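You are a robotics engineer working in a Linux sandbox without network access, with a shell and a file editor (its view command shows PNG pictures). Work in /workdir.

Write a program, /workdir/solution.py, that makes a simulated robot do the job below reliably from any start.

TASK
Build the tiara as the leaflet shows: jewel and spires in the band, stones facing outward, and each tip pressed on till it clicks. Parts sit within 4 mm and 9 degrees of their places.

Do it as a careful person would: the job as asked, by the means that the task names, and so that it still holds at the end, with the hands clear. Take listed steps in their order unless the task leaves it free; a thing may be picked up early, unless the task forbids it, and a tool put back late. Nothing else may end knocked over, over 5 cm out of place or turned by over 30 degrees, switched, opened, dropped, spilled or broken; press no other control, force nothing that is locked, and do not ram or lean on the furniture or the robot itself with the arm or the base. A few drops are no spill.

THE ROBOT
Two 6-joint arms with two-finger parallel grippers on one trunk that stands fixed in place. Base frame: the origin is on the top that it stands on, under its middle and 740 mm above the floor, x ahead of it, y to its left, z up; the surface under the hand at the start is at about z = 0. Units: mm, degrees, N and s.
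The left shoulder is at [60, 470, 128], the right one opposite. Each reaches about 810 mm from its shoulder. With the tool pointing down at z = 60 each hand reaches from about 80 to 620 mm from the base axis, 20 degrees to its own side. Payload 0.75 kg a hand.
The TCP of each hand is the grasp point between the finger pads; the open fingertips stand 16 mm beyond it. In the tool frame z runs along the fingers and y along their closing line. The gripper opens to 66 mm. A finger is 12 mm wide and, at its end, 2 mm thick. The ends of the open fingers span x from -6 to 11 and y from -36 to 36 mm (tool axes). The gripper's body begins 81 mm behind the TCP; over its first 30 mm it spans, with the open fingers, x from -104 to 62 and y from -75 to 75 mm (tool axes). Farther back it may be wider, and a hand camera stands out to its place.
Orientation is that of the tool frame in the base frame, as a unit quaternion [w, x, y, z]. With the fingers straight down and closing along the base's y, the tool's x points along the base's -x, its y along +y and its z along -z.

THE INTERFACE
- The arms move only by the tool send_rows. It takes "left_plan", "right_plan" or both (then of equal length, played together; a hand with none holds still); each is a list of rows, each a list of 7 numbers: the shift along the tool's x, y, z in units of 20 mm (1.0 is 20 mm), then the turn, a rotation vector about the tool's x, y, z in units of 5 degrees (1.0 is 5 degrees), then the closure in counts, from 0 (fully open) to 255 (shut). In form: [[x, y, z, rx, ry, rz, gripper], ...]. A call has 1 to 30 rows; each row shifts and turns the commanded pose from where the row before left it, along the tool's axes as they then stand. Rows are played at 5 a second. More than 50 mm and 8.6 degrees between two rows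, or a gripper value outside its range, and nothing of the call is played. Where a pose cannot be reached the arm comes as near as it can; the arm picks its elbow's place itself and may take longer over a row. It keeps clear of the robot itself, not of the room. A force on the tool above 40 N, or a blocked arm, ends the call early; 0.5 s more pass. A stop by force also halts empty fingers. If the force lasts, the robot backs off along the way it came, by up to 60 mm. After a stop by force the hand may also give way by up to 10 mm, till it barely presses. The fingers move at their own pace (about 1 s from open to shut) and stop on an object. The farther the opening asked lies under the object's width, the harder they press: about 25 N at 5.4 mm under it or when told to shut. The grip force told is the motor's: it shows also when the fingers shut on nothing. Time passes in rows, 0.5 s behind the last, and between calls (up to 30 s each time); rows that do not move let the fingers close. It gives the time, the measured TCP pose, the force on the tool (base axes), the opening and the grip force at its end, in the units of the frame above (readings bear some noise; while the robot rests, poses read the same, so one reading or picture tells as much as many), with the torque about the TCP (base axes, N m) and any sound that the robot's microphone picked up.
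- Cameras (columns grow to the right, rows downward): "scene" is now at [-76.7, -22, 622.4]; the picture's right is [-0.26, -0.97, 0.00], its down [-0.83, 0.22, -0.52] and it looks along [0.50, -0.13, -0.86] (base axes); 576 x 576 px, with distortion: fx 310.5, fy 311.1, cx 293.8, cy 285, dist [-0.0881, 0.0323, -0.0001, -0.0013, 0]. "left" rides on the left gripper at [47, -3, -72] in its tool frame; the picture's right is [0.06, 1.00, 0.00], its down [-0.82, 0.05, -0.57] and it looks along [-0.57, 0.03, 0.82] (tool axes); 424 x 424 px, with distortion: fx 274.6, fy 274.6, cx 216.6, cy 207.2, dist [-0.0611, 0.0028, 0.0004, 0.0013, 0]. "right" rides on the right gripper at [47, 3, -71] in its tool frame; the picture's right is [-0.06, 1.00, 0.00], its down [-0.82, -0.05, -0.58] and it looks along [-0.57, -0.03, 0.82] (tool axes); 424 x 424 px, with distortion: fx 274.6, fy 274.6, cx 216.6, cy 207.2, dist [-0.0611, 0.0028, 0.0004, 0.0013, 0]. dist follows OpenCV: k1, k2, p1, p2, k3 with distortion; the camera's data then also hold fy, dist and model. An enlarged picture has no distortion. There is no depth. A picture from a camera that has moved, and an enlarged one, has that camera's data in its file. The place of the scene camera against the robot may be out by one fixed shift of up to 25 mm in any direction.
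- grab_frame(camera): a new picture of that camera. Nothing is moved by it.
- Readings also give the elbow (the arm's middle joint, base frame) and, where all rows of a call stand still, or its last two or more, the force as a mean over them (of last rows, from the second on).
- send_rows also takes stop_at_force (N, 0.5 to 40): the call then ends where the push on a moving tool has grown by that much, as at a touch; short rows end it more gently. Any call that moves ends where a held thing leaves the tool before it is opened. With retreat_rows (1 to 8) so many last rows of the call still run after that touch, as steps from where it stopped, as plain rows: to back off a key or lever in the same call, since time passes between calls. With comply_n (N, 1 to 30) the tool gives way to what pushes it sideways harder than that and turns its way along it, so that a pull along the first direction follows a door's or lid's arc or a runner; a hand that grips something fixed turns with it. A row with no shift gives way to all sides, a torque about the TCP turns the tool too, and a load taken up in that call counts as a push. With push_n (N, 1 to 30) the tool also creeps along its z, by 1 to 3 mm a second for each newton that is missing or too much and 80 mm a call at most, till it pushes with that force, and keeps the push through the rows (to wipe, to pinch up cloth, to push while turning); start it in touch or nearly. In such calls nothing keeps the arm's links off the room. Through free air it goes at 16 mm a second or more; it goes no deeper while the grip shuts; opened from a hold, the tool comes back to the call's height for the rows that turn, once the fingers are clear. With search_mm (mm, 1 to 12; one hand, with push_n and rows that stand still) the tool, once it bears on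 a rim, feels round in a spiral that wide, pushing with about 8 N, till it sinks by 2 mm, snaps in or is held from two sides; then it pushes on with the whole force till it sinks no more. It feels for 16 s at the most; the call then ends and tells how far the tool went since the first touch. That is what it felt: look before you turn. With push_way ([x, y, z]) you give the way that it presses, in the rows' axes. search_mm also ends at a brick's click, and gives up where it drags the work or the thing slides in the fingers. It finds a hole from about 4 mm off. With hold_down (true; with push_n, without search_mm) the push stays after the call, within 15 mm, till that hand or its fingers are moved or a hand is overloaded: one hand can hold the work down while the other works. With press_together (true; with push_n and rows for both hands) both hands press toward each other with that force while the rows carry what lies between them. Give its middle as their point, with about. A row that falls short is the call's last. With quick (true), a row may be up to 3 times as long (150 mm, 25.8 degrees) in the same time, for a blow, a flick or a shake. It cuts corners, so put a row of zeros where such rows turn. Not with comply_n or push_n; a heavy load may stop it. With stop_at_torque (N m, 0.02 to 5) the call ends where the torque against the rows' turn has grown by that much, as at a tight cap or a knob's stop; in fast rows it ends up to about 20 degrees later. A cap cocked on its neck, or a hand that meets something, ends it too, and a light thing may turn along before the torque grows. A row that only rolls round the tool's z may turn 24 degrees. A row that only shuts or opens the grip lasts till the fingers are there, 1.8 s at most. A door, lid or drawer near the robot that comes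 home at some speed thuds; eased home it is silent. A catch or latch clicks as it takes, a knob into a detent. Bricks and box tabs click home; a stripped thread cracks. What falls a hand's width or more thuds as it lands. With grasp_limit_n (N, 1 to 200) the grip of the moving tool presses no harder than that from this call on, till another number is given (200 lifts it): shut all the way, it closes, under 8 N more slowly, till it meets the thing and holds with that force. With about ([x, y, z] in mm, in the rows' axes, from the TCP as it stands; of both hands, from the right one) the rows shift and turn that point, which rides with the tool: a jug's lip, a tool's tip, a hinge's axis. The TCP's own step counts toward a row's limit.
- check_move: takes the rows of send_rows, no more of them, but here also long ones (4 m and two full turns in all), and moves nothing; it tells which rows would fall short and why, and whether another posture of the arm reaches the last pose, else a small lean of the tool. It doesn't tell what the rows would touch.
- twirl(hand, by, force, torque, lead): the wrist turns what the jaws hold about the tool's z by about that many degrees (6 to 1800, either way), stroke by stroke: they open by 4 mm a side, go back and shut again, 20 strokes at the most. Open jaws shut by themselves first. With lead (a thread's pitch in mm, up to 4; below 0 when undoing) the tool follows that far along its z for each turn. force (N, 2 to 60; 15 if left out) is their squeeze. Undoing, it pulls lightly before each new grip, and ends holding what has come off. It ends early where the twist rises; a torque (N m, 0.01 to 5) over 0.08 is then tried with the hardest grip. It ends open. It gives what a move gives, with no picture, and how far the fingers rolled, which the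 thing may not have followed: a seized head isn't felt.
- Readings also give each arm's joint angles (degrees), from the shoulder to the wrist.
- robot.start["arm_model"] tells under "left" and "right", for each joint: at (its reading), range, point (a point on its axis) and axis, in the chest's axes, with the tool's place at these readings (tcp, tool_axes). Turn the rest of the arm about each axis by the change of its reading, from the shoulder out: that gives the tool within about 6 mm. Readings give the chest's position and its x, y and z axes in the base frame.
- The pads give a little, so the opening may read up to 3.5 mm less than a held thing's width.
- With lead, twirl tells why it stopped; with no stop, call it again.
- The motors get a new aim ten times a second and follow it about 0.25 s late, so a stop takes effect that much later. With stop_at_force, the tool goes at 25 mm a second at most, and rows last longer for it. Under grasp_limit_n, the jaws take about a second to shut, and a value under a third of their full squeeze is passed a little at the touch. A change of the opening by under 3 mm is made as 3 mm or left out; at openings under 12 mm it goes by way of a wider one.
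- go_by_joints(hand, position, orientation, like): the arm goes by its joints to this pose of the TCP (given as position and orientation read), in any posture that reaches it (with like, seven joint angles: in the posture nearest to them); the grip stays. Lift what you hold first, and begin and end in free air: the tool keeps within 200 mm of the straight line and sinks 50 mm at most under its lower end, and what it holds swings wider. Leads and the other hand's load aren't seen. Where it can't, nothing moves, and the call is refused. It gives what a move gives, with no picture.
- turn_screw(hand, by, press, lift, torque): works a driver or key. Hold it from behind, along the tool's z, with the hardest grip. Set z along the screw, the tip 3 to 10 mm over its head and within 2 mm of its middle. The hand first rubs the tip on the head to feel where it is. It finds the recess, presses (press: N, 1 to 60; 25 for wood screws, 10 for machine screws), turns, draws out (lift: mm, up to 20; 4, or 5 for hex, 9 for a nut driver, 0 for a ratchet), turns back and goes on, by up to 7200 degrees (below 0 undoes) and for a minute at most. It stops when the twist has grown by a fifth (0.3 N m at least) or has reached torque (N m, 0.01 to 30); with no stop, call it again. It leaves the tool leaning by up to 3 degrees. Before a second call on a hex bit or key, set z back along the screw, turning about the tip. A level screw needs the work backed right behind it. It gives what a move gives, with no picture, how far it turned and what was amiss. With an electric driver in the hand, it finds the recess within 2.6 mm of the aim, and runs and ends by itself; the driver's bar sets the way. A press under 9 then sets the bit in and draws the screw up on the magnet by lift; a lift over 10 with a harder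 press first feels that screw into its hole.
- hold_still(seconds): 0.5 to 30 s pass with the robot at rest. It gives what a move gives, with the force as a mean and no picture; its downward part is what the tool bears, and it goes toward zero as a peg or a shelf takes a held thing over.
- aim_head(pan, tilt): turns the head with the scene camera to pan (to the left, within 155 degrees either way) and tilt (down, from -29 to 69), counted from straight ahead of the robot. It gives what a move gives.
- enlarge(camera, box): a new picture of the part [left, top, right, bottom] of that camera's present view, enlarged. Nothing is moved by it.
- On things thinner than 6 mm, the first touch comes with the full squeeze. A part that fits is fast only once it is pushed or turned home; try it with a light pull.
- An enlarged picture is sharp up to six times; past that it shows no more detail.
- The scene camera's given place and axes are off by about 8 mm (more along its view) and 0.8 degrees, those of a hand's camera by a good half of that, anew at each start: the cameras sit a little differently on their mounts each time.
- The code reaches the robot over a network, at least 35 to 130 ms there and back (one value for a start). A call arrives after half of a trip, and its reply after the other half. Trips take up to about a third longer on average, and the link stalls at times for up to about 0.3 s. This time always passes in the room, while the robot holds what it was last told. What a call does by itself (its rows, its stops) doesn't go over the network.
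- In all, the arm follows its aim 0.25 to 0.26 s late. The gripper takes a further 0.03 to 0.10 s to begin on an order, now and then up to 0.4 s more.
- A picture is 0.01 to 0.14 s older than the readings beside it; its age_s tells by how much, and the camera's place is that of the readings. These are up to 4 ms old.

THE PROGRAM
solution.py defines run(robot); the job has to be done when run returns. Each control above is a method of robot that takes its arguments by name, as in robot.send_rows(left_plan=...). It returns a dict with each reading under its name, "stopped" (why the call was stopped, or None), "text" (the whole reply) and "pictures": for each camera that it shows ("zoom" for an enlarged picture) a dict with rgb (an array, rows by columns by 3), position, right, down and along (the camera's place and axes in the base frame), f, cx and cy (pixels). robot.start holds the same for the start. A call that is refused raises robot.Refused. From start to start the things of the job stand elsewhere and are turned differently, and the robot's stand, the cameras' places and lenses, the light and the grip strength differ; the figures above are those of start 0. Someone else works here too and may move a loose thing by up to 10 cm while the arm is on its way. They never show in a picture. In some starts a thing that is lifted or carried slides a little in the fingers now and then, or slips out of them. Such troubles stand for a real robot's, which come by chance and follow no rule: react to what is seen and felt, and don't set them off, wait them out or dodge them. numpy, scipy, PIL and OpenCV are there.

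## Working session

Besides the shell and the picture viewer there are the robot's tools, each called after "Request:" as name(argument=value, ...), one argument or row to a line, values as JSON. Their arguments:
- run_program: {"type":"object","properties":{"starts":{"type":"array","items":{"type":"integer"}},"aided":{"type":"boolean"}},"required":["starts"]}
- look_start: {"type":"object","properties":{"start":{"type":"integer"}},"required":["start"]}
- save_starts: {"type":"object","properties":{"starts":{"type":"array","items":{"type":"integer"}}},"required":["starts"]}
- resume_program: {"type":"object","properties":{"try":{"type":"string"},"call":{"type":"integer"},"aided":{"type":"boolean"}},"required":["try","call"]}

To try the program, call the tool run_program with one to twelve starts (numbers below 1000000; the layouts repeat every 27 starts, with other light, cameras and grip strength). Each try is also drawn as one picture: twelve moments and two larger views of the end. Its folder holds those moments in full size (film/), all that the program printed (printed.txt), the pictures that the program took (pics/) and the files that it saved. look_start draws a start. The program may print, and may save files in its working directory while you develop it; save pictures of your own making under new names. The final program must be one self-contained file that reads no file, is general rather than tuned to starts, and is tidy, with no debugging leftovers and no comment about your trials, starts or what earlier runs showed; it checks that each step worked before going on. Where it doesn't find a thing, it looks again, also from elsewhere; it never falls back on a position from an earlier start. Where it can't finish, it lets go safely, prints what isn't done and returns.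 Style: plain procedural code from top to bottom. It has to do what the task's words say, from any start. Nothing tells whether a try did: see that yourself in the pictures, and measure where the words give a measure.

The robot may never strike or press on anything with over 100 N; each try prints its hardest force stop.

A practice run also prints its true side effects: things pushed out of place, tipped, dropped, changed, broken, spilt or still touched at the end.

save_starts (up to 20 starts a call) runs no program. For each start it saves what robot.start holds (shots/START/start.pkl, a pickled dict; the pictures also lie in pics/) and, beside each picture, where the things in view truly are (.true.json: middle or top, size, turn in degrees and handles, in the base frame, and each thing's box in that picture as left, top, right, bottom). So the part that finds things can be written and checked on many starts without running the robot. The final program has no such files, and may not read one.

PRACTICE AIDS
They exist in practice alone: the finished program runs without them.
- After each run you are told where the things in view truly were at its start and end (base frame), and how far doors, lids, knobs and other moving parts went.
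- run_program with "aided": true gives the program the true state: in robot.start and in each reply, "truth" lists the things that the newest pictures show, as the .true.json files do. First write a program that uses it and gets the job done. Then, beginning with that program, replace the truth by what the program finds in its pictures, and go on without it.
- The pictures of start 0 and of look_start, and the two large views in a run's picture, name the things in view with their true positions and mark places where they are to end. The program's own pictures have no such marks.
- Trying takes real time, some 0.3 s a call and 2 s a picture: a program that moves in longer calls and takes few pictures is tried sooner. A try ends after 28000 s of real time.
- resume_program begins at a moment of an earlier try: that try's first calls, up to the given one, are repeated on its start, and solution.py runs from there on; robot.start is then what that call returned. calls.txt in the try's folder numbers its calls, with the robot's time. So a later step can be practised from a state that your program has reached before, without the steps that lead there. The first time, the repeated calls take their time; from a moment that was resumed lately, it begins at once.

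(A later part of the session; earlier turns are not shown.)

```bash
cd /workdir; ls -R runs/004_start0; head -c 3000 runs/004_start0/printed.txt; cat runs/004_start0/calls.txt
mkdir -p tools; cat > tools/mont.py <<'EOF'
import sys,cv2,numpy as np
def mont(files,out,cols=2,size=None):
    ims=[cv2.imread(f) if isinstance(f,str) else f for f in files]
    if size is None: size=max(i.shape[0] for i in ims)
    ims=[cv2.resize(i,(size,size),interpolation=cv2.INTER_CUBIC if size>=i.shape[0] else cv2.INTER_AREA) for i in ims]
    for i,f in zip(ims,files):
        if isinstance(f,str): cv2.putText(i,f.split('/')[-1][:-4],(3,12),0,0.4,(0,255,0),1)
    while len(ims)%cols: ims.append(np.zeros_like(ims[0]))
    cv2.imwrite(out,np.vstack([np.hstack(ims[i:i+cols]) for i in range(0,len(ims),cols)]))
if __name__=='__main__':
    mont(sys.argv[4:],sys.argv[1],int(sys.argv[2]),int(sys.argv[3]))
EOF
mkdir -p v; f=(runs/004_start0/pics/*zoom.png); python3 tools/mont.py v/a.png 2 576 ${f[@]:1:4};python3 tools/mont.py v/b.png 2 576 ${f[@]:5:3} ${f[0]}; python3 tools/mont.py v/c.png 3 500 ${f[@]:8:6}
```

```text
runs/004_start0:
calls.txt
film
film.png
pics
printed.txt
solution.py

runs/004_start0/film:
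00_0s.png
01_0s.png
02_0s.png
03_0s.png
04_0s.png
05_0s.png
06_1s.png
07_1s.png
08_1s.png
09_1s.png
10_1s.png
11_1s.png

runs/004_start0/pics:
000_left.json
000_left.png
000_right.json
000_right.png
000_scene.json
000_scene.png
001_zoom.json
001_zoom.png
002_zoom.json
002_zoom.png
003_zoom.json
003_zoom.png
004_zoom.json
004_zoom.png
005_zoom.json
005_zoom.png
006_zoom.json
006_zoom.png
007_zoom.json
007_zoom.png
008_zoom.json
008_zoom.png
009_zoom.json
009_zoom.png
010_zoom.json
010_zoom.png
011_zoom.json
011_zoom.png
012_zoom.json
012_zoom.png
013_zoom.json
013_zoom.png
014_zoom.json
014_zoom.png
stopped
text
time
left_position
left_orientation
left_force
left_moment
left_width
left_grip_force
left_joint angles
left_elbow
right_position
right_orientation
right_force
right_moment
right_width
right_grip_force
right_joint angles
right_elbow
chest position
chest axes
head pan, tilt
truth
pictures
arm_model
['Refused', 'start']
{'name': 'tiara band', 'centre': [391.0, -130.0, 17.0], 'size': [154.0, 150.0, 17.0], 'yaw': -169.0, 'tilt': 0, 'foot_top_z': [8.0, 25.0]}
{'name': 'front jewel', 'centre': [256.0, 131.0, 29.0], 'size': [25.0, 9.0, 38.0], 'yaw': -92.0, 'tilt': 2, 'foot_top_z': [10.0, 49.0]}
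{'name': 'shortest spire', 'centre': [256.0, 37.0, 33.0], 'size': [21.0, 4.0, 46.0], 'yaw': -92.0, 'tilt': 0, 'foot_top_z': [10.0, 57.0]}
{'name': 'short spire', 'centre': [324.0, 35.0, 38.0], 'size': [21.0, 4.0, 56.0], 'yaw': -92.0, 'tilt': 0, 'foot_top_z': [10.0, 66.0]}
{'name': 'medium spire', 'centre': [328.0, 129.0, 42.0], 'size': [21.0, 4.0, 64.0], 'yaw': -92.0, 'tilt': 0, 'foot_top_z': [10.0, 75.0]}
{'name': 'tall spire', 'centre': [396.0, 127.0, 47.0], 'size': [21.0, 4.0, 75.0], 'yaw': -92.0, 'tilt': 0, 'foot_top_z': [10.0, 85.0]}
{'name': 'tallest spire', 'centre': [263.0, 178.0, 53.0], 'size': [21.0, 4.0, 87.0], 'yaw': -92.0, 'tilt': 2, 'foot_top_z': [10.0, 97.0]}
{'name': 'tall spire', 'centre': [397.0, 174.0, 47.0], 'size': [21.0, 4.0, 75.0], 'yaw': -92.0, 'tilt': 0, 'foot_top_z': [10.0, 85.0]}
{'name': 'medium spire', 'centre': [326.0, 82.0, 42.0], 'size': [21.0, 4.0, 64.0], 'yaw': -92.0, 'tilt': 0, 'foot_top_z': [10.0, 75.0]}
{'name': 'short spire', 'centre': [258.0, 84.0, 38.0], 'size': [21.0, 4.0, 56.0], 'yaw': -92.0, 'tilt': 0, 'foot_top_z': [10.0, 66.0]}
{'name': 'shortest spire', 'centre': [329.0, 176.0, 33.0], 'size': [21.0, 4.0, 46.0], 'yaw': -92.0, 'tilt': 0, 'foot_top_z': [10.0, 57.0]}
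{'name': 'crystal tip', 'centre': [352.0, -433.0, 7.0], 'size': [14.0, 14.0, 17.0], 'yaw': 142.0, 'tilt': 90, 'foot_top_z': [0.0, 14.0]}
{'name': 'pearl tip', 'centre': [292.0, -349.0, 16.0], 'size': [14.0, 14.0, 15.0], 'yaw': -56.0, 'tilt': 0, 'foot_top_z': [8.0, 23.0]}
{'name': 'crystal tip', 'centre': [350.0, -342.0, 15.0], 'size': [14.0, 14.0, 17.0], 'yaw': -50.0, 'tilt': 90, 'foot_top_z': [8.0, 22.0]}
{'name': 'pearl tip', 'centre': [359.0, -396.0, 16.0], 'size': [14.0, 14.0, 15.0], 'yaw': -62.0, 'tilt': 0, 'foot_top_z': [8.0, 23.0]}
{'name': 'crystal tip', 'centre': [195.0, -177.0, 15.0], 'size': [14.0, 14.0, 17.0], 'yaw': -123.0, 'tilt': 90, 'foot_top_z': [8.0, 22.0]}
2.80 times; it has an f, cx and cy of its own
{'position': array([-76.7, -22. , 622.4]), 'right': array([-0.2562, -0.9666,  0.    ]), 'down': array([-0.8281,  0.2195, -0.5158]), 'along': array([ 0.4986, -0.1322, -0.8567]), 'f': 869.9, 'cx': 423.9, 'cy': 645.9, 'age_s': 0.037, 'rgb': (576, 576, 3)}
5.32 times; it has an f, cx and cy of its own
{'position': array([-76.7, -22. , 622.4]), 'right': array([-0.2562, -0.9666,  0.    ]), 'down': array([-0.8281,  0.2195, -0.5158]), 'al1 0.0 s enlarge
2 0.1 s enlarge
3 0.1 s enlarge
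4 0.2 s enlarge
5 0.2 s enlarge
6 0.3 s enlarge
7 0.3 s enlarge
8 0.4 s enlarge
9 0.5 s enlarge
10 0.5 s enlarge
11 0.5 s enlarge
12 0.6 s enlarge
13 0.6 s enlarge
14 0.7 s enlarge
```

View /workdir/v/a.png

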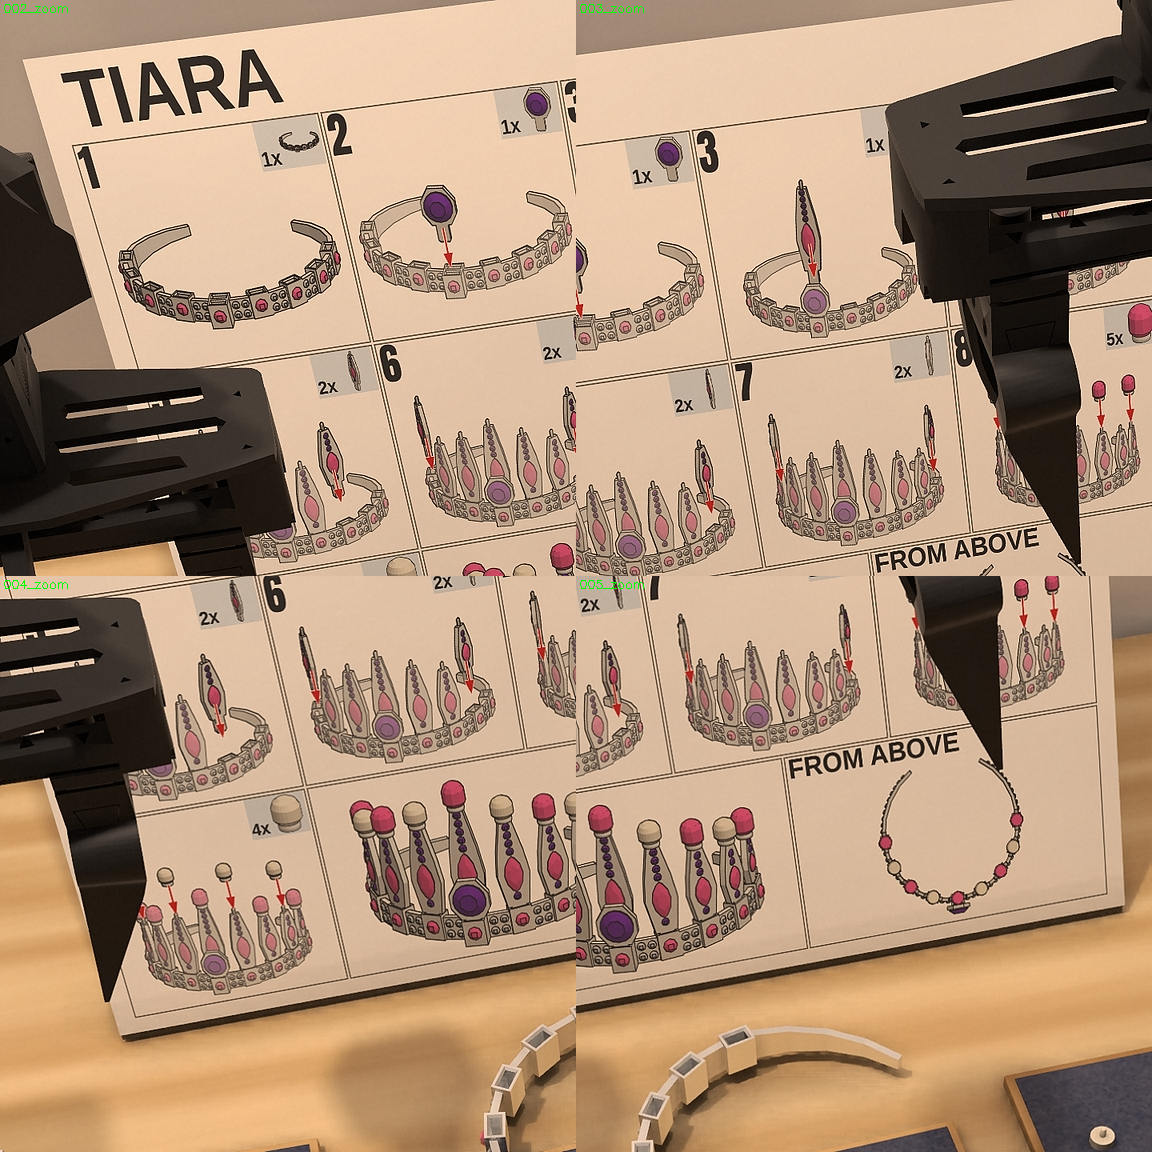

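View /workdir/v/b.png

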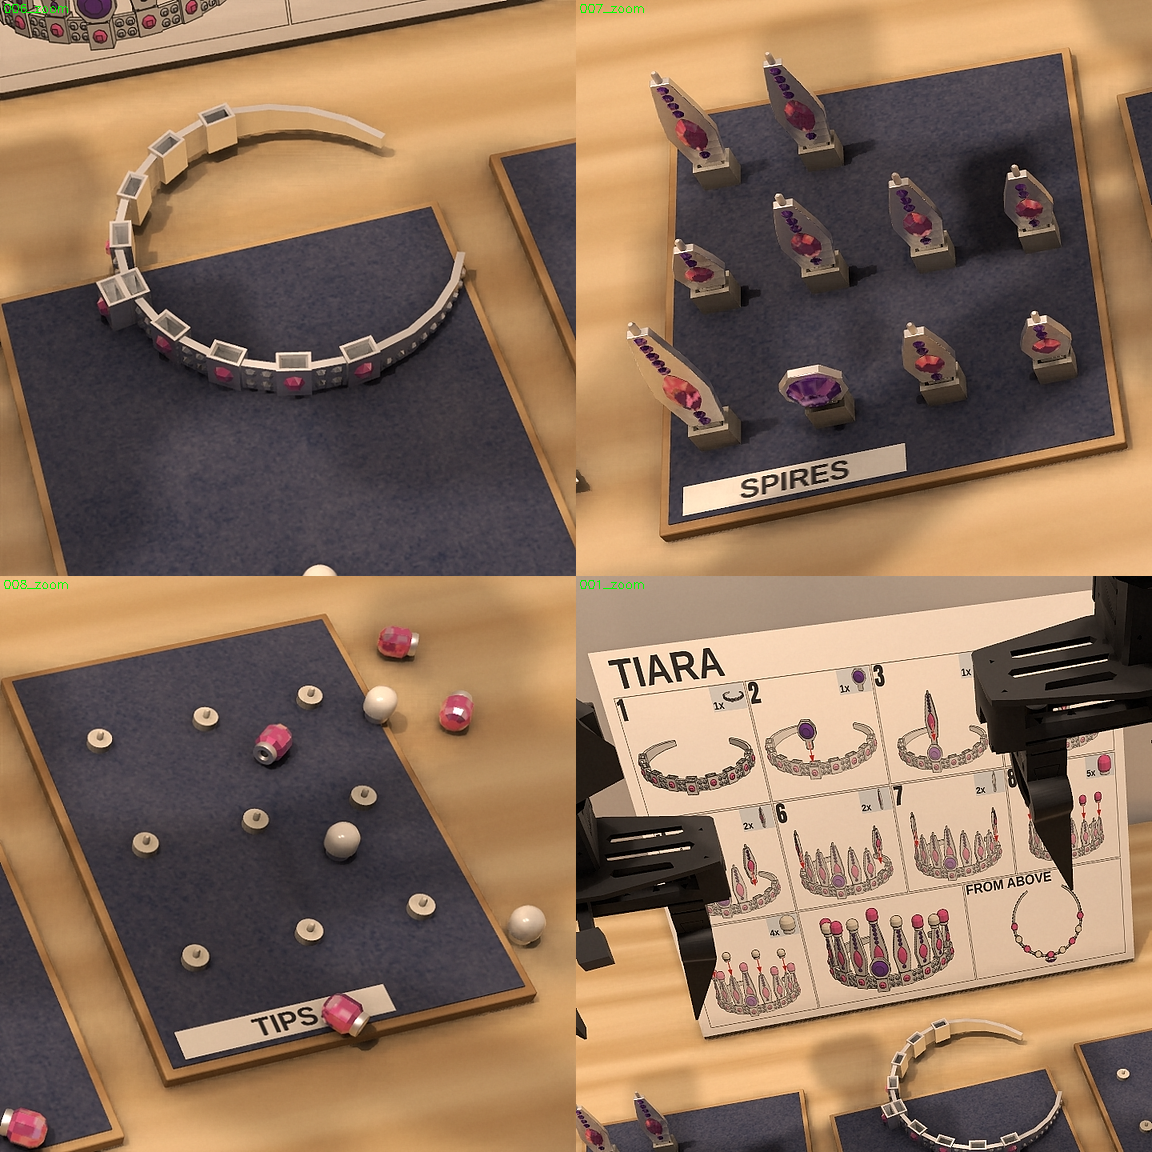

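View /workdir/v/c.png

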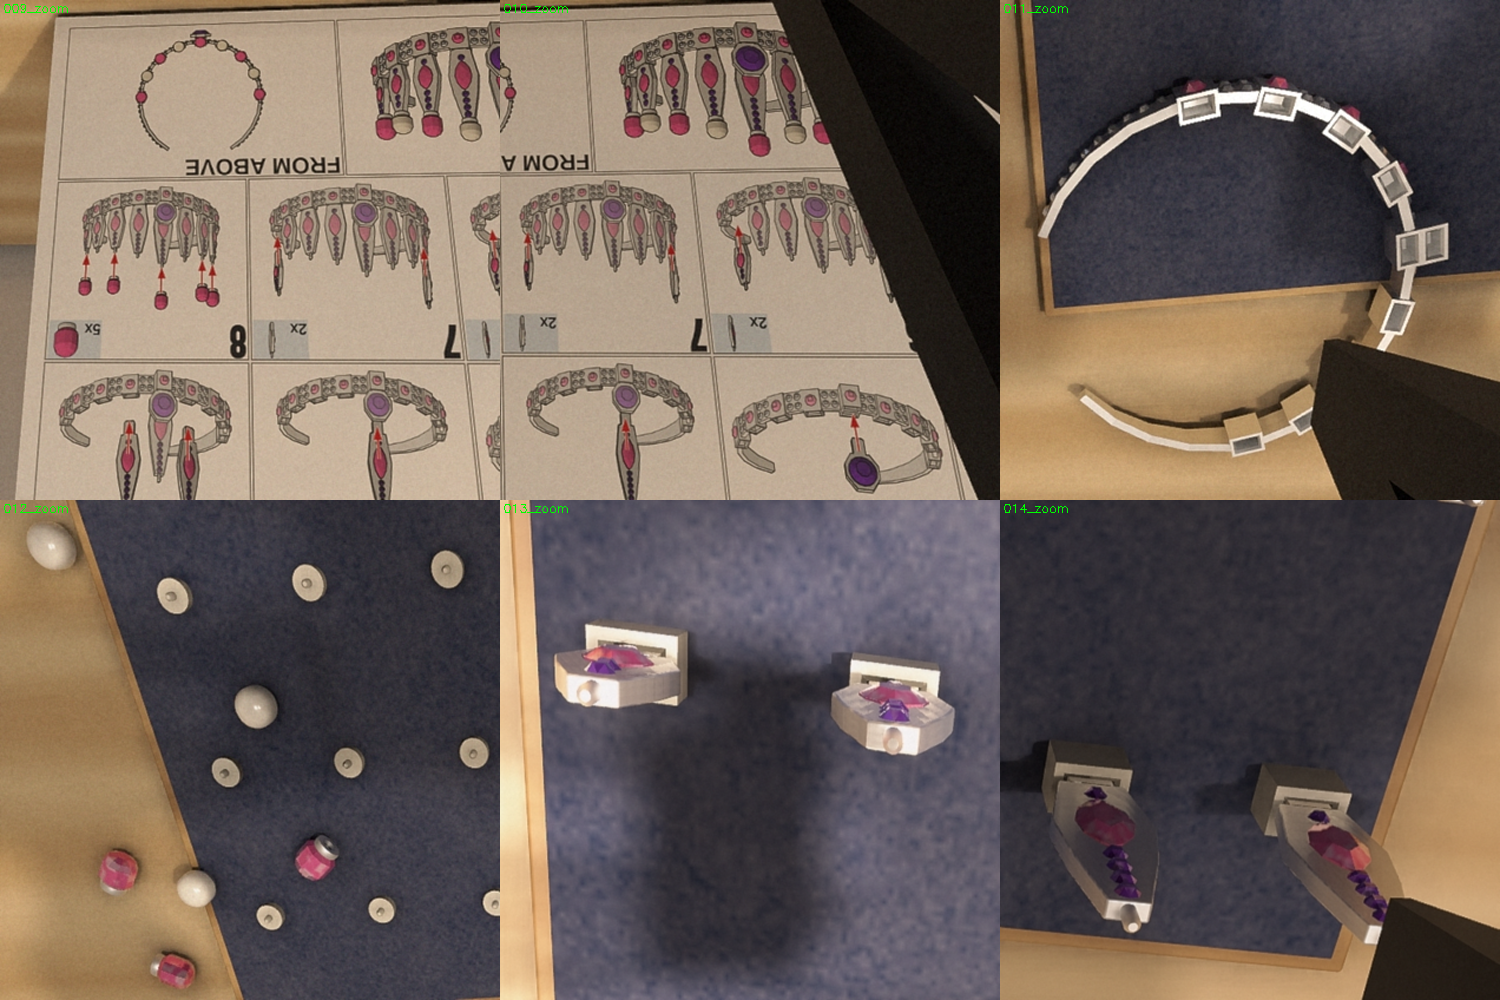

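```bash
cd /workdir; python3 - <<'EOF'
import pickle,cv2,numpy as np
ims=[]
for s in range(27):
    d=pickle.load(open(f'shots/{s}/start.pkl','rb'))
    p=d['pictures']['scene']
    im=p['rgb'][:,:,::-1].copy()
    # rectified top view on z=8
    xs=np.linspace(620,20,300); ys=np.linspace(350,-650,500)
    X,Y=np.meshgrid(xs,ys,indexing='ij'); P=np.stack([X,Y,np.full_like(X,8)],-1)-p['position']
    u=P@p['right']/(P@p['along']); v=P@p['down']/(P@p['along'])
    r2=u*u+v*v; k=p['dist']; g=1+k[0]*r2+k[1]*r2*r2
    o=cv2.remap(im,(p['cx']+p['f']*u*g).astype('f'),(p['cy']+p['fy']*v*g).astype('f'),cv2.INTER_CUBIC)
    cv2.putText(o,str(s),(3,20),0,0.7,(0,255,0),2)
    ims.append(o)
    print(s,p['position'],p['f'],d['head pan, tilt'],d['left_position'],d['right_position'],d['pictures']['left']['f'],d['pictures']['right']['f'],d['arm_model']['left']['point'][1],d['chest position'])
ims.append(ims[0]*0)
cv2.imwrite('v/a.png',np.vstack([np.hstack(ims[i:i+3]) for i in range(0,15,3)]))
cv2.imwrite('v/b.png',np.vstack([np.hstack(ims[i:i+3]) for i in range(15,27,3)]))
EOF
```

```text
0 [-76.7 -22.  622.4] 310.5 [-14.8, 58.9] [341.9, 84.0, 217.2] [287.2, -206.1, 311.4] 274.6 274.6 [60.0, 470.0, 0.0] [-0.0, 0.0, 128.0]
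1 [-65.4 -11.3 631.7] 261.6 [-6.8, 53.1] [349.1, 45.8, 217.0] [420.3, -404.2, 259.9] 274.6 274.6 [60.0, 470.0, 0.0] [0.1, 0.2, 128.0]
2 [-90.3 -14.9 610.8] 321.1 [-12.1, 67.4] [394.6, 468.8, 202.0] [320.1, -366.9, 318.4] 274.6 274.6 [60.0, 470.0, 0.0] [-0.0, 0.1, 128.1]
3 [-67.7 -26.1 632.3] 292.2 [-15.8, 52.7] [287.7, -0.4, 216.5] [341.5, -412.0, 262.9] 274.6 274.6 [60.0, 470.0, 0.0] [0.1, -0.0, 127.9]
4 [-79.8 -11.1 618. ] 261.4 [-7.9, 62.0] [350.7, 35.1, 217.0] [331.9, -337.5, 311.0] 274.6 274.6 [60.0, 470.0, 0.0] [-0.0, -0.0, 128.0]
5 [-79.6 -18.9 619.3] 293.5 [-13.3, 61.1] [287.5, 11.2, 217.0] [305.3, -286.4, 287.2] 274.6 274.6 [60.0, 470.0, 0.0] [-0.0, -0.0, 128.0]
6 [-75.8 -21.  623. ] 299.0 [-14.0, 58.6] [395.6, 469.8, 258.3] [315.0, -330.1, 265.7] 274.6 274.6 [60.0, 470.0, 0.0] [0.1, 0.2, 128.0]
7 [-65.5 -21.9 633.6] 270.1 [-13.0, 51.9] [287.6, 12.4, 215.6] [319.3, -270.8, 290.1] 274.6 274.6 [60.0, 470.0, 0.0] [-0.1, 0.0, 128.1]
8 [-84.1 -17.5 615.5] 261.1 [-13.0, 63.7] [287.5, 9.3, 216.8] [309.5, -282.1, 327.6] 274.6 274.6 [60.0, 470.0, 0.0] [-0.0, -0.1, 127.9]
9 [-87.3 -24.4 614.6] 286.7 [-18.6, 64.5] [394.6, 471.2, 201.9] [259.3, -384.2, 338.2] 274.6 274.6 [60.0, 470.0, 0.0] [-0.0, 0.1, 128.1]
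10 [-63.9 -27.1 637.1] 235.6 [-15.8, 50.0] [287.1, 4.1, 216.4] [296.9, -295.7, 317.4] 274.6 274.6 [60.0, 470.0, 0.0] [0.1, -0.1, 127.9]
11 [-85.1 -27.9 617.1] 265.8 [-20.4, 62.6] [396.5, 471.0, 293.1] [331.9, -346.0, 300.1] 274.6 274.6 [60.0, 470.0, 0.0] [-0.2, 0.1, 128.0]
12 [-82.1 -18.1 617.2] 323.8 [-13.1, 62.5] [347.9, 57.2, 236.5] [438.7, -345.4, 218.2] 274.6 274.6 [60.0, 470.0, 0.0] [-0.0, 0.2, 128.1]
13 [-73.1 -35.7 630.2] 283.5 [-22.3, 54.0] [287.9, -4.6, 219.7] [291.8, -300.7, 346.8] 274.6 274.6 [60.0, 470.0, 0.0] [-0.1, -0.2, 128.1]
14 [-66.3 -20.9 632.3] 234.3 [-12.6, 52.7] [395.8, 468.8, 272.0] [314.3, -409.7, 278.9] 274.6 274.6 [60.0, 470.0, 0.0] [0.2, -0.0, 128.0]
15 [-68.5 -23.2 630.7] 255.0 [-14.2, 53.7] [394.4, 468.4, 201.5] [337.9, -391.1, 333.2] 274.6 274.6 [60.0, 470.0, 0.0] [0.0, 0.1, 128.0]
16 [-66.1 -22.6 633.1] 247.9 [-13.5, 52.3] [288.6, -4.0, 220.4] [383.3, -442.0, 284.2] 274.6 274.6 [60.0, 470.0, 0.0] [-0.1, 0.2, 128.0]
17 [-83.4 -25.3 617.7] 257.9 [-18.3, 62.2] [396.0, 469.0, 271.8] [320.8, -484.9, 277.8] 274.6 274.6 [60.0, 470.0, 0.0] [-0.1, -0.0, 127.8]
18 [-62.4 -28.3 639.2] 299.5 [-16.2, 48.7] [287.4, -0.8, 216.9] [358.3, -430.6, 324.4] 274.6 274.6 [60.0, 470.0, 0.0] [0.1, 0.1, 127.9]
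19 [-88.1 -14.7 612.2] 273.7 [-11.5, 66.3] [351.2, 31.0, 217.1] [397.2, -312.1, 254.2] 274.6 274.6 [60.0, 470.0, 0.0] [-0.0, 0.0, 128.1]
20 [-69.4 -35.6 634. ] 232.3 [-21.5, 51.7] [347.3, 56.5, 217.2] [327.9, -259.2, 272.0] 274.6 274.6 [60.0, 470.0, 0.0] [-0.0, 0.2, 127.9]
21 [-69.3 -32.7 633. ] 267.3 [-19.8, 52.3] [287.4, -1.6, 216.8] [400.2, -411.2, 244.3] 274.6 274.6 [60.0, 470.0, 0.0] [-0.1, -0.1, 127.9]
22 [-71.7 -18.9 626.4] 323.9 [-12.1, 56.3] [396.8, 470.4, 286.6] [342.6, -352.9, 292.7] 274.6 274.6 [60.0, 470.0, 0.0] [0.1, -0.1, 127.8]
23 [-70.8 -20.8 627.6] 300.8 [-13.1, 55.6] [396.8, 469.2, 281.9] [301.8, -347.1, 289.2] 274.6 274.6 [60.0, 470.0, 0.0] [0.0, -0.0, 128.1]
24 [-71.2 -15.8 626.2] 251.4 [-10.1, 56.5] [345.7, 66.1, 215.8] [324.2, -263.3, 248.8] 274.6 274.6 [60.0, 470.0, 0.0] [0.1, 0.0, 128.1]
25 [-76.7 -34.2 626.1] 295.4 [-22.3, 56.5] [394.6, 471.7, 201.9] [308.7, -374.7, 316.4] 274.6 274.6 [60.0, 470.0, 0.0] [-0.1, 0.1, 128.0]
26 [-71.7 -29.8 629.4] 253.4 [-18.7, 54.5] [287.7, 4.4, 216.7] [295.4, -296.6, 299.5] 274.6 274.6 [60.0, 470.0, 0.0] [-0.1, 0.2, 128.2]
```

View /workdir/v/a.png

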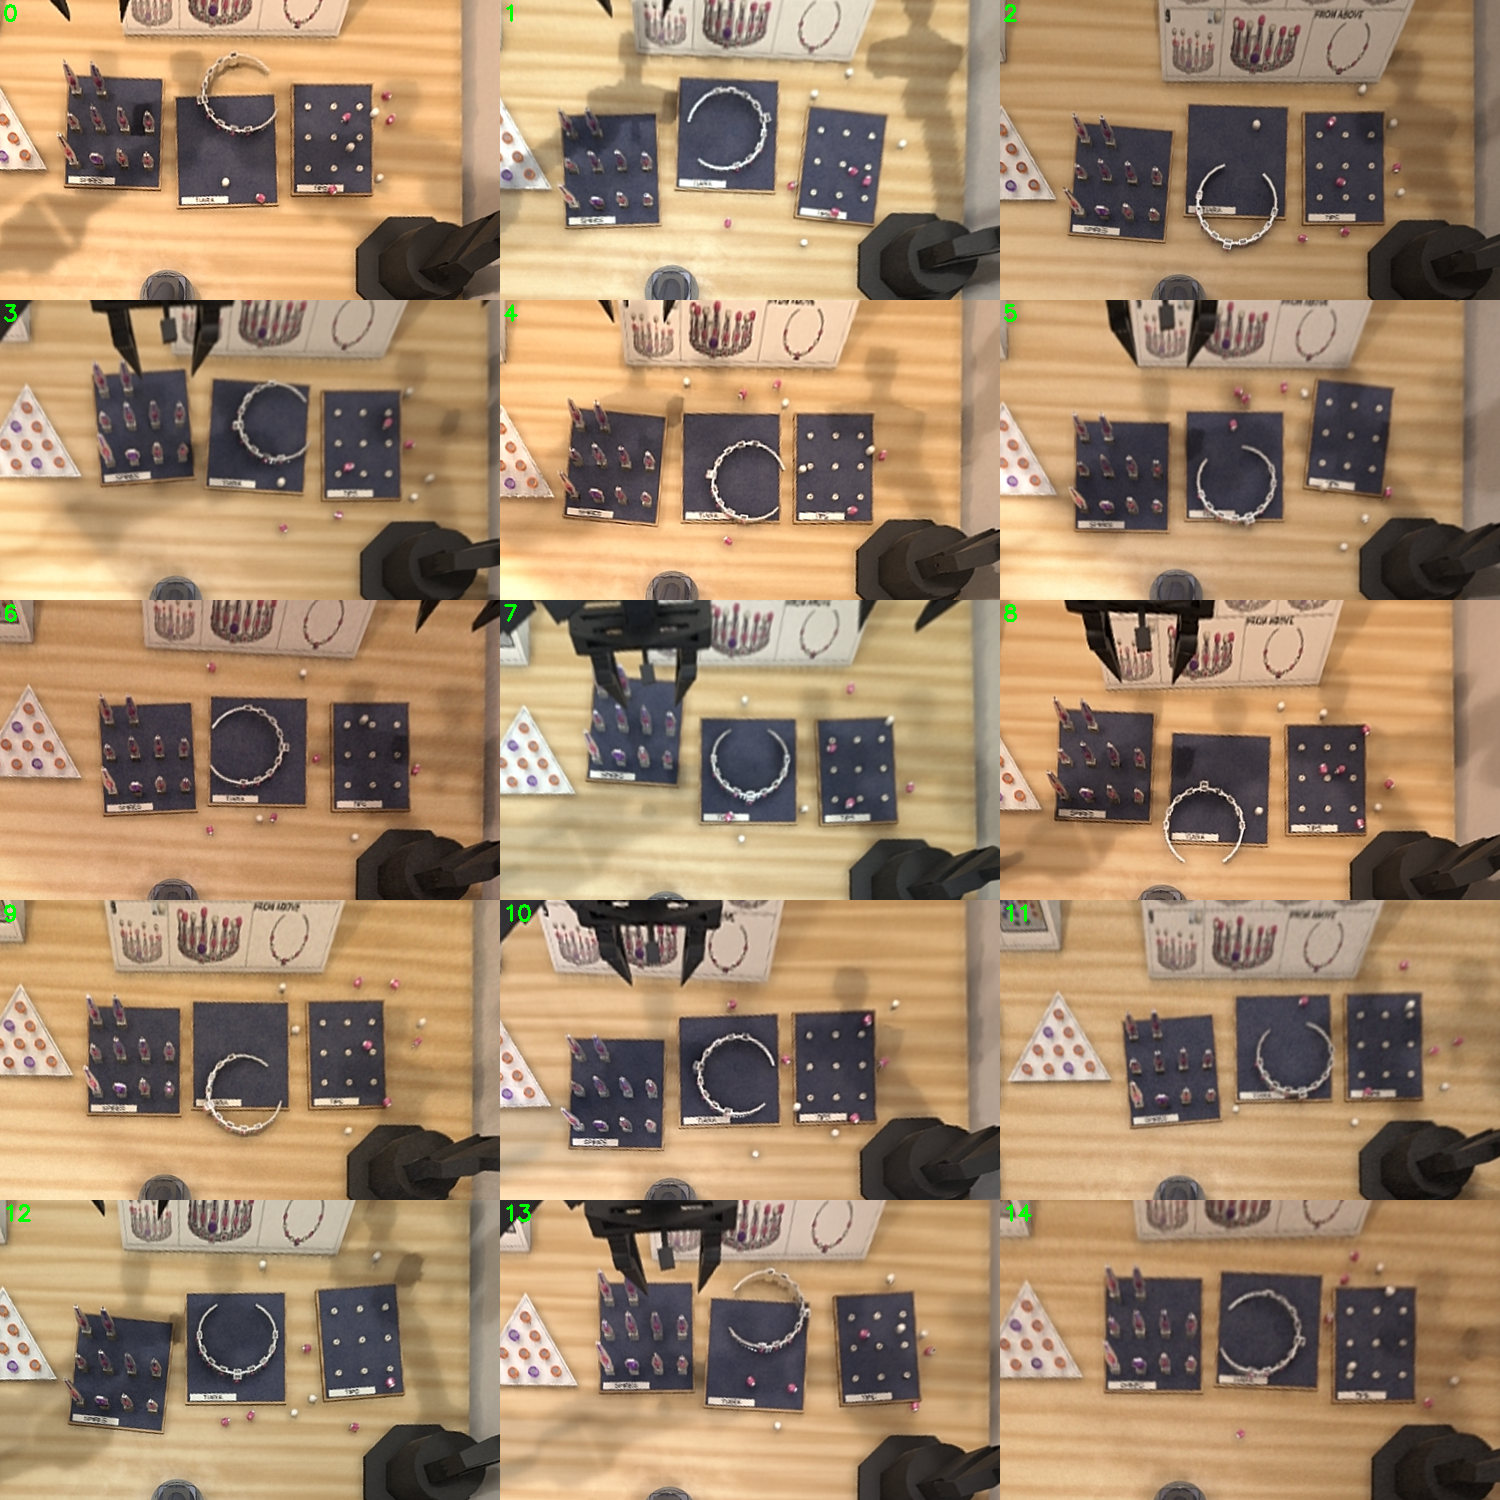

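View /workdir/v/b.png

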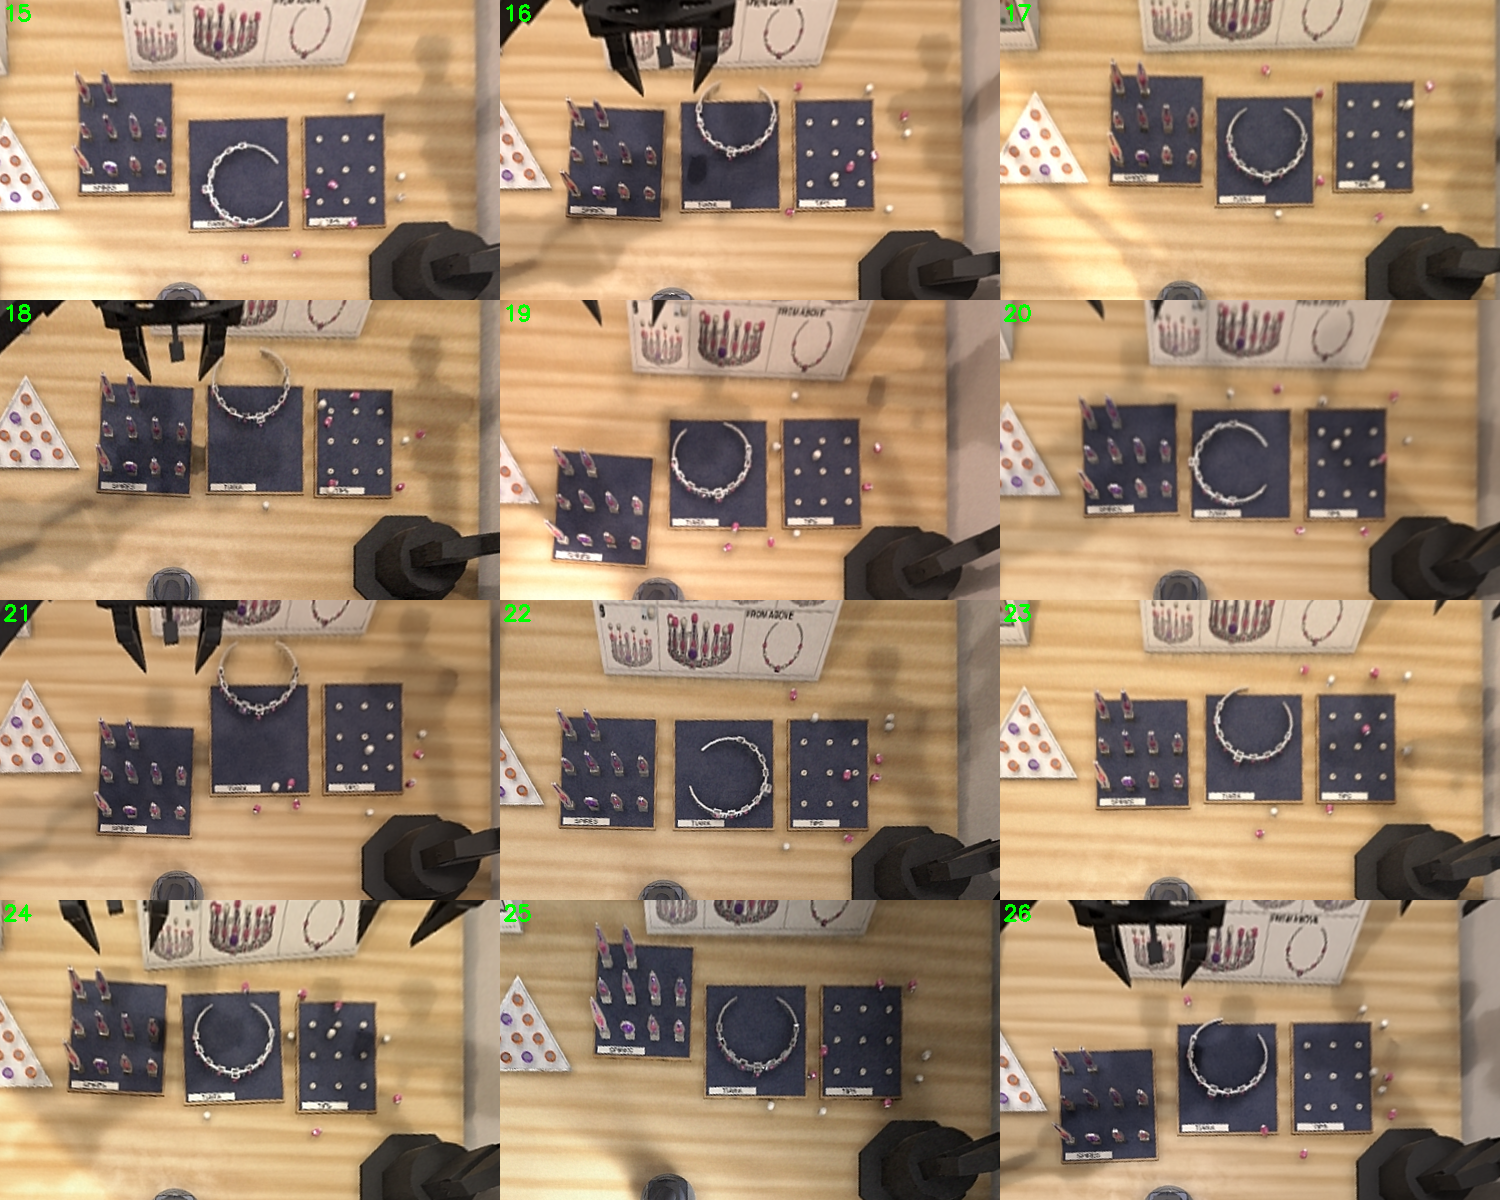

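```bash
cd /workdir; cat > solution.py <<'EOF'
import numpy as np, pickle, time
from scipy.spatial.transform import Rotation as Ro
np.set_printoptions(precision=2,suppress=True,linewidth=200)
LOG=[]
def pose(r,h):
    q=r[h+'_orientation']; return np.array(r[h+'_position']),Ro.from_quat([q[1],q[2],q[3],q[0]]).as_matrix()
DOWN=np.diag([-1.,1,-1])
def show(tag,r,h):
    p,R=pose(r,h)
    print(tag,'t',r['time'],p,np.degrees(Ro.from_matrix(R@DOWN.T).as_rotvec()),'F',r[h+'_force'],'w',r[h+'_width'],r[h+'_joint angles'],r['stopped'],list(r.get('pictures',{})))
def run(robot):
    h='right'
    def go(tag,rows,**k):
        t=time.time()
        r=robot.send_rows(right_plan=rows,**k); show(tag+' %.2f'%(time.time()-t),r,h); LOG.append((tag,rows,{a:b for a,b in r.items() if a!='pictures'})); return r
    show('start',robot.start,h)
    r=go('zero',[[0]*7]); print(r['text'])
    for i in range(2): go('zero',[[0]*7])
    go('down150',[[0,0,1.5,0,0,0,0]]*5)
    for i in range(2): go('zero',[[0]*7])
    for ax in range(3):
        for sg in (1,-1):
            for i in range(10):
                row=[0]*7; row[ax]=sg*0.05
                go('ax%d %d'%(ax,sg),[row])
    for ax in range(3,6):
        for sg in (1,-1):
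            for i in range(6):
                row=[0]*7; row[ax]=sg*0.1
                go('ax%d %d'%(ax,sg),[row])
    t=time.time(); r=robot.grab_frame(camera='right'); print('grab',time.time()-t,r['text'],list(r))
    t=time.time(); r=robot.enlarge(camera='right',box=[160,120,260,220]); print('enl',time.time()-t,list(r))
    for g in (100,180,220,255):
        go('grip %d'%g,[[0]*6+[g]]*3)
        robot.grab_frame(camera='right')
    r=robot.enlarge(camera='right',box=[160,120,260,220])
    robot.grab_frame(camera='scene')
    pickle.dump(LOG,open('log.pkl','wb'))
EOF
```

```text
(no output)
```

Request:
run_program(
  starts=[0],
)

```text
start 0: the program ran to its end; ended at 83 s after 114 calls; force stops 0; side effects: none; picture: runs/005_start0/film.png
truly, at the start (base frame, mm): tiara band middle [391.0, -130.0, 17.0], turned -169.0 degrees; front jewel middle [256.0, 131.0, 29.0], turned -92.0 degrees; shortest spire middle [256.0, 37.0, 33.0], turned -92.0 degrees; short spire middle [324.0, 35.0, 38.0], turned -92.0 degrees; medium spire middle [328.0, 129.0, 42.0], turned -92.0 degrees; tall spire middle [396.0, 127.0, 47.0], turned -92.0 degrees; tallest spire middle [263.0, 178.0, 53.0], turned -92.0 degrees; tall spire middle [397.0, 174.0, 47.0], turned -92.0 degrees; medium spire middle [326.0, 82.0, 42.0], turned -92.0 degrees; short spire middle [258.0, 84.0, 38.0], turned -92.0 degrees; shortest spire middle [329.0, 176.0, 33.0], turned -92.0 degrees; crystal tip middle [352.0, -433.0, 7.0], turned 142.0 degrees; pearl tip middle [292.0, -349.0, 16.0], turned -56.0 degrees; crystal tip middle [350.0, -342.0, 15.0], turned -50.0 degrees; pearl tip middle [359.0, -396.0, 16.0], turned -62.0 degrees; crystal tip middle [195.0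, -177.0, 15.0], turned -123.0 degrees
truly, at the end (base frame, mm): tiara band middle [391.0, -130.0, 17.0], turned -169.0 degrees; front jewel middle [256.0, 131.0, 29.0], turned -92.0 degrees; shortest spire middle [256.0, 37.0, 33.0], turned -92.0 degrees; short spire middle [324.0, 35.0, 38.0], turned -92.0 degrees; medium spire middle [328.0, 129.0, 42.0], turned -92.0 degrees; tall spire middle [396.0, 127.0, 47.0], turned -92.0 degrees; tallest spire middle [263.0, 178.0, 53.0], turned -92.0 degrees; tall spire middle [397.0, 174.0, 47.0], turned -92.0 degrees; medium spire middle [326.0, 82.0, 42.0], turned -92.0 degrees; short spire middle [258.0, 84.0, 38.0], turned -92.0 degrees; shortest spire middle [329.0, 176.0, 33.0], turned -92.0 degrees; crystal tip middle [352.0, -433.0, 7.0], turned 142.0 degrees; pearl tip middle [292.0, -349.0, 16.0], turned -56.0 degrees; crystal tip middle [350.0, -342.0, 15.0], turned -50.0 degrees; pearl tip middle [359.0, -396.0, 16.0], turned -62.0 degrees; crystal tip middle [195.0, -177.0, 15.0], turned -123.0 degrees
ax4 -1 0.29 t 67.8 [ 288.  -207.9  159.8] [-1.15  1.26  0.46] F [5.9, 4.9, 0.7] w 65.9 [48.8, 0.3, 0.0, 102.8, 0.3, 78.6, 48.3] None []
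ax5 1 0.48 t 68.5 [ 287.4 -207.5  160.2] [-1.03  0.92 -0.11] F [6.9, 7.2, 2.1] w 65.9 [49.1, 0.1, 0.0, 103.1, 0.0, 78.3, 49.1] None []
ax5 1 0.29 t 69.3 [ 287.4 -206.9  160.4] [-0.92  0.92 -0.11] F [5.0, 5.7, 0.9] w 65.9 [49.1, 0.0, 0.0, 103.1, 0.2, 78.2, 49.2] None []
ax5 1 0.29 t 70.0 [ 287.  -207.4  160.4] [-1.03  1.03 -0.8 ] F [2.4, 1.6, -1.1] w 65.9 [49.1, 0.0, 0.0, 103.1, 0.2, 78.3, 49.9] None []
ax5 1 0.29 t 70.8 [ 286.6 -207.4  160.2] [-1.03  1.03 -1.6 ] F [0.5, 0.1, 0.0] w 65.9 [49.1, 0.0, 0.0, 103.1, 0.2, 78.3, 50.7] None []
ax5 1 0.28 t 71.5 [ 286.8 -206.2  160.1] [-0.69  1.03 -1.83] F [4.9, 5.1, 1.9] w 65.9 [49.1, 0.0, 0.0, 103.1, 0.3, 78.1, 50.8] None []
ax5 1 0.30 t 72.3 [ 287.2 -207.2  160. ] [-1.03  0.8  -2.41] F [3.5, 2.6, -0.2] w 65.9 [49.1, 0.0, 0.0, 103.1, 0.0, 78.1, 51.4] None []
ax5 -1 0.32 t 73.0 [ 286.6 -207.7  160.3] [-1.03  1.03 -2.41] F [1.7, 1.7, -0.9] w 65.9 [49.1, 0.0, 0.0, 103.1, 0.1, 78.4, 51.5] None []
ax5 -1 0.46 t 73.7 [ 286.8 -206.7  160.3] [-0.8   0.92 -2.29] F [4.8, 5.6, 1.9] w 65.9 [49.1, 0.0, 0.0, 103.1, 0.3, 78.1, 51.3] None []
ax5 -1 0.28 t 74.5 [ 286.7 -206.8  160.2] [-0.8   0.92 -1.83] F [5.6, 6.2, 0.5] w 65.9 [49.1, 0.0, 0.0, 103.1, 0.3, 78.1, 50.8] None []
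ax5 -1 0.28 t 75.2 [ 286.2 -207.2  160.2] [-0.92  1.15 -1.15] F [2.1, 2.5, -0.5] w 65.9 [49.1, 0.0, 0.0, 103.2, 0.3, 78.3, 50.2] None []
ax5 -1 0.29 t 76.0 [ 286.8 -207.7  160.1] [-1.15  0.8  -0.8 ] F [5.1, 5.0, 1.1] w 65.9 [49.2, 0.0, 0.0, 103.2, -0.1, 78.2, 50.0] None []
ax5 -1 0.32 t 76.8 [ 286.4 -207.4  159.8] [-0.92  0.8  -0.34] F [5.5, 7.2, 1.0] w 65.9 [49.2, -0.1, 0.0, 103.3, 0.1, 78.0, 49.4] None []
grab 0.3420989513397217 taken ['stopped', 'text', 'taken', 'pictures']
enl 0.5310399532318115 ['stopped', 'text', '4.20 times; it has an f, cx and cy of its own', 'pictures']
grip 100 0.53 t 78.5 [ 285.7 -208.3  159.9] [-1.15  1.03 -0.23] F [1.2, 1.4, -0.1] w 40.0 [49.2, -0.1, 0.0, 103.3, 0.1, 78.4, 49.3] None []
grip 180 0.62 t 80.0 [ 285.6 -207.5  160.2] [-0.92  1.15  0.  ] F [5.0, 6.7, 1.4] w 18.9 [49.2, -0.1, 0.0, 103.3, 0.2, 78.2, 49.1] None []
grip 220 0.52 t 81.4 [ 285.8 -207.3  160.1] [-0.92  0.92  0.11] F [5.0, 6.8, 0.3] w 10.0 [49.3, -0.1, 0.0, 103.4, 0.1, 78.1, 49.1] None []
grip 255 0.54 t 82.8 [ 285.4 -207.8  160.1] [-1.03  1.03  0.11] F [3.6, 4.3, -0.2] w 0.0 [49.3, -0.1, 0.0, 103.4, 0.1, 78.2, 49.1] None []
```

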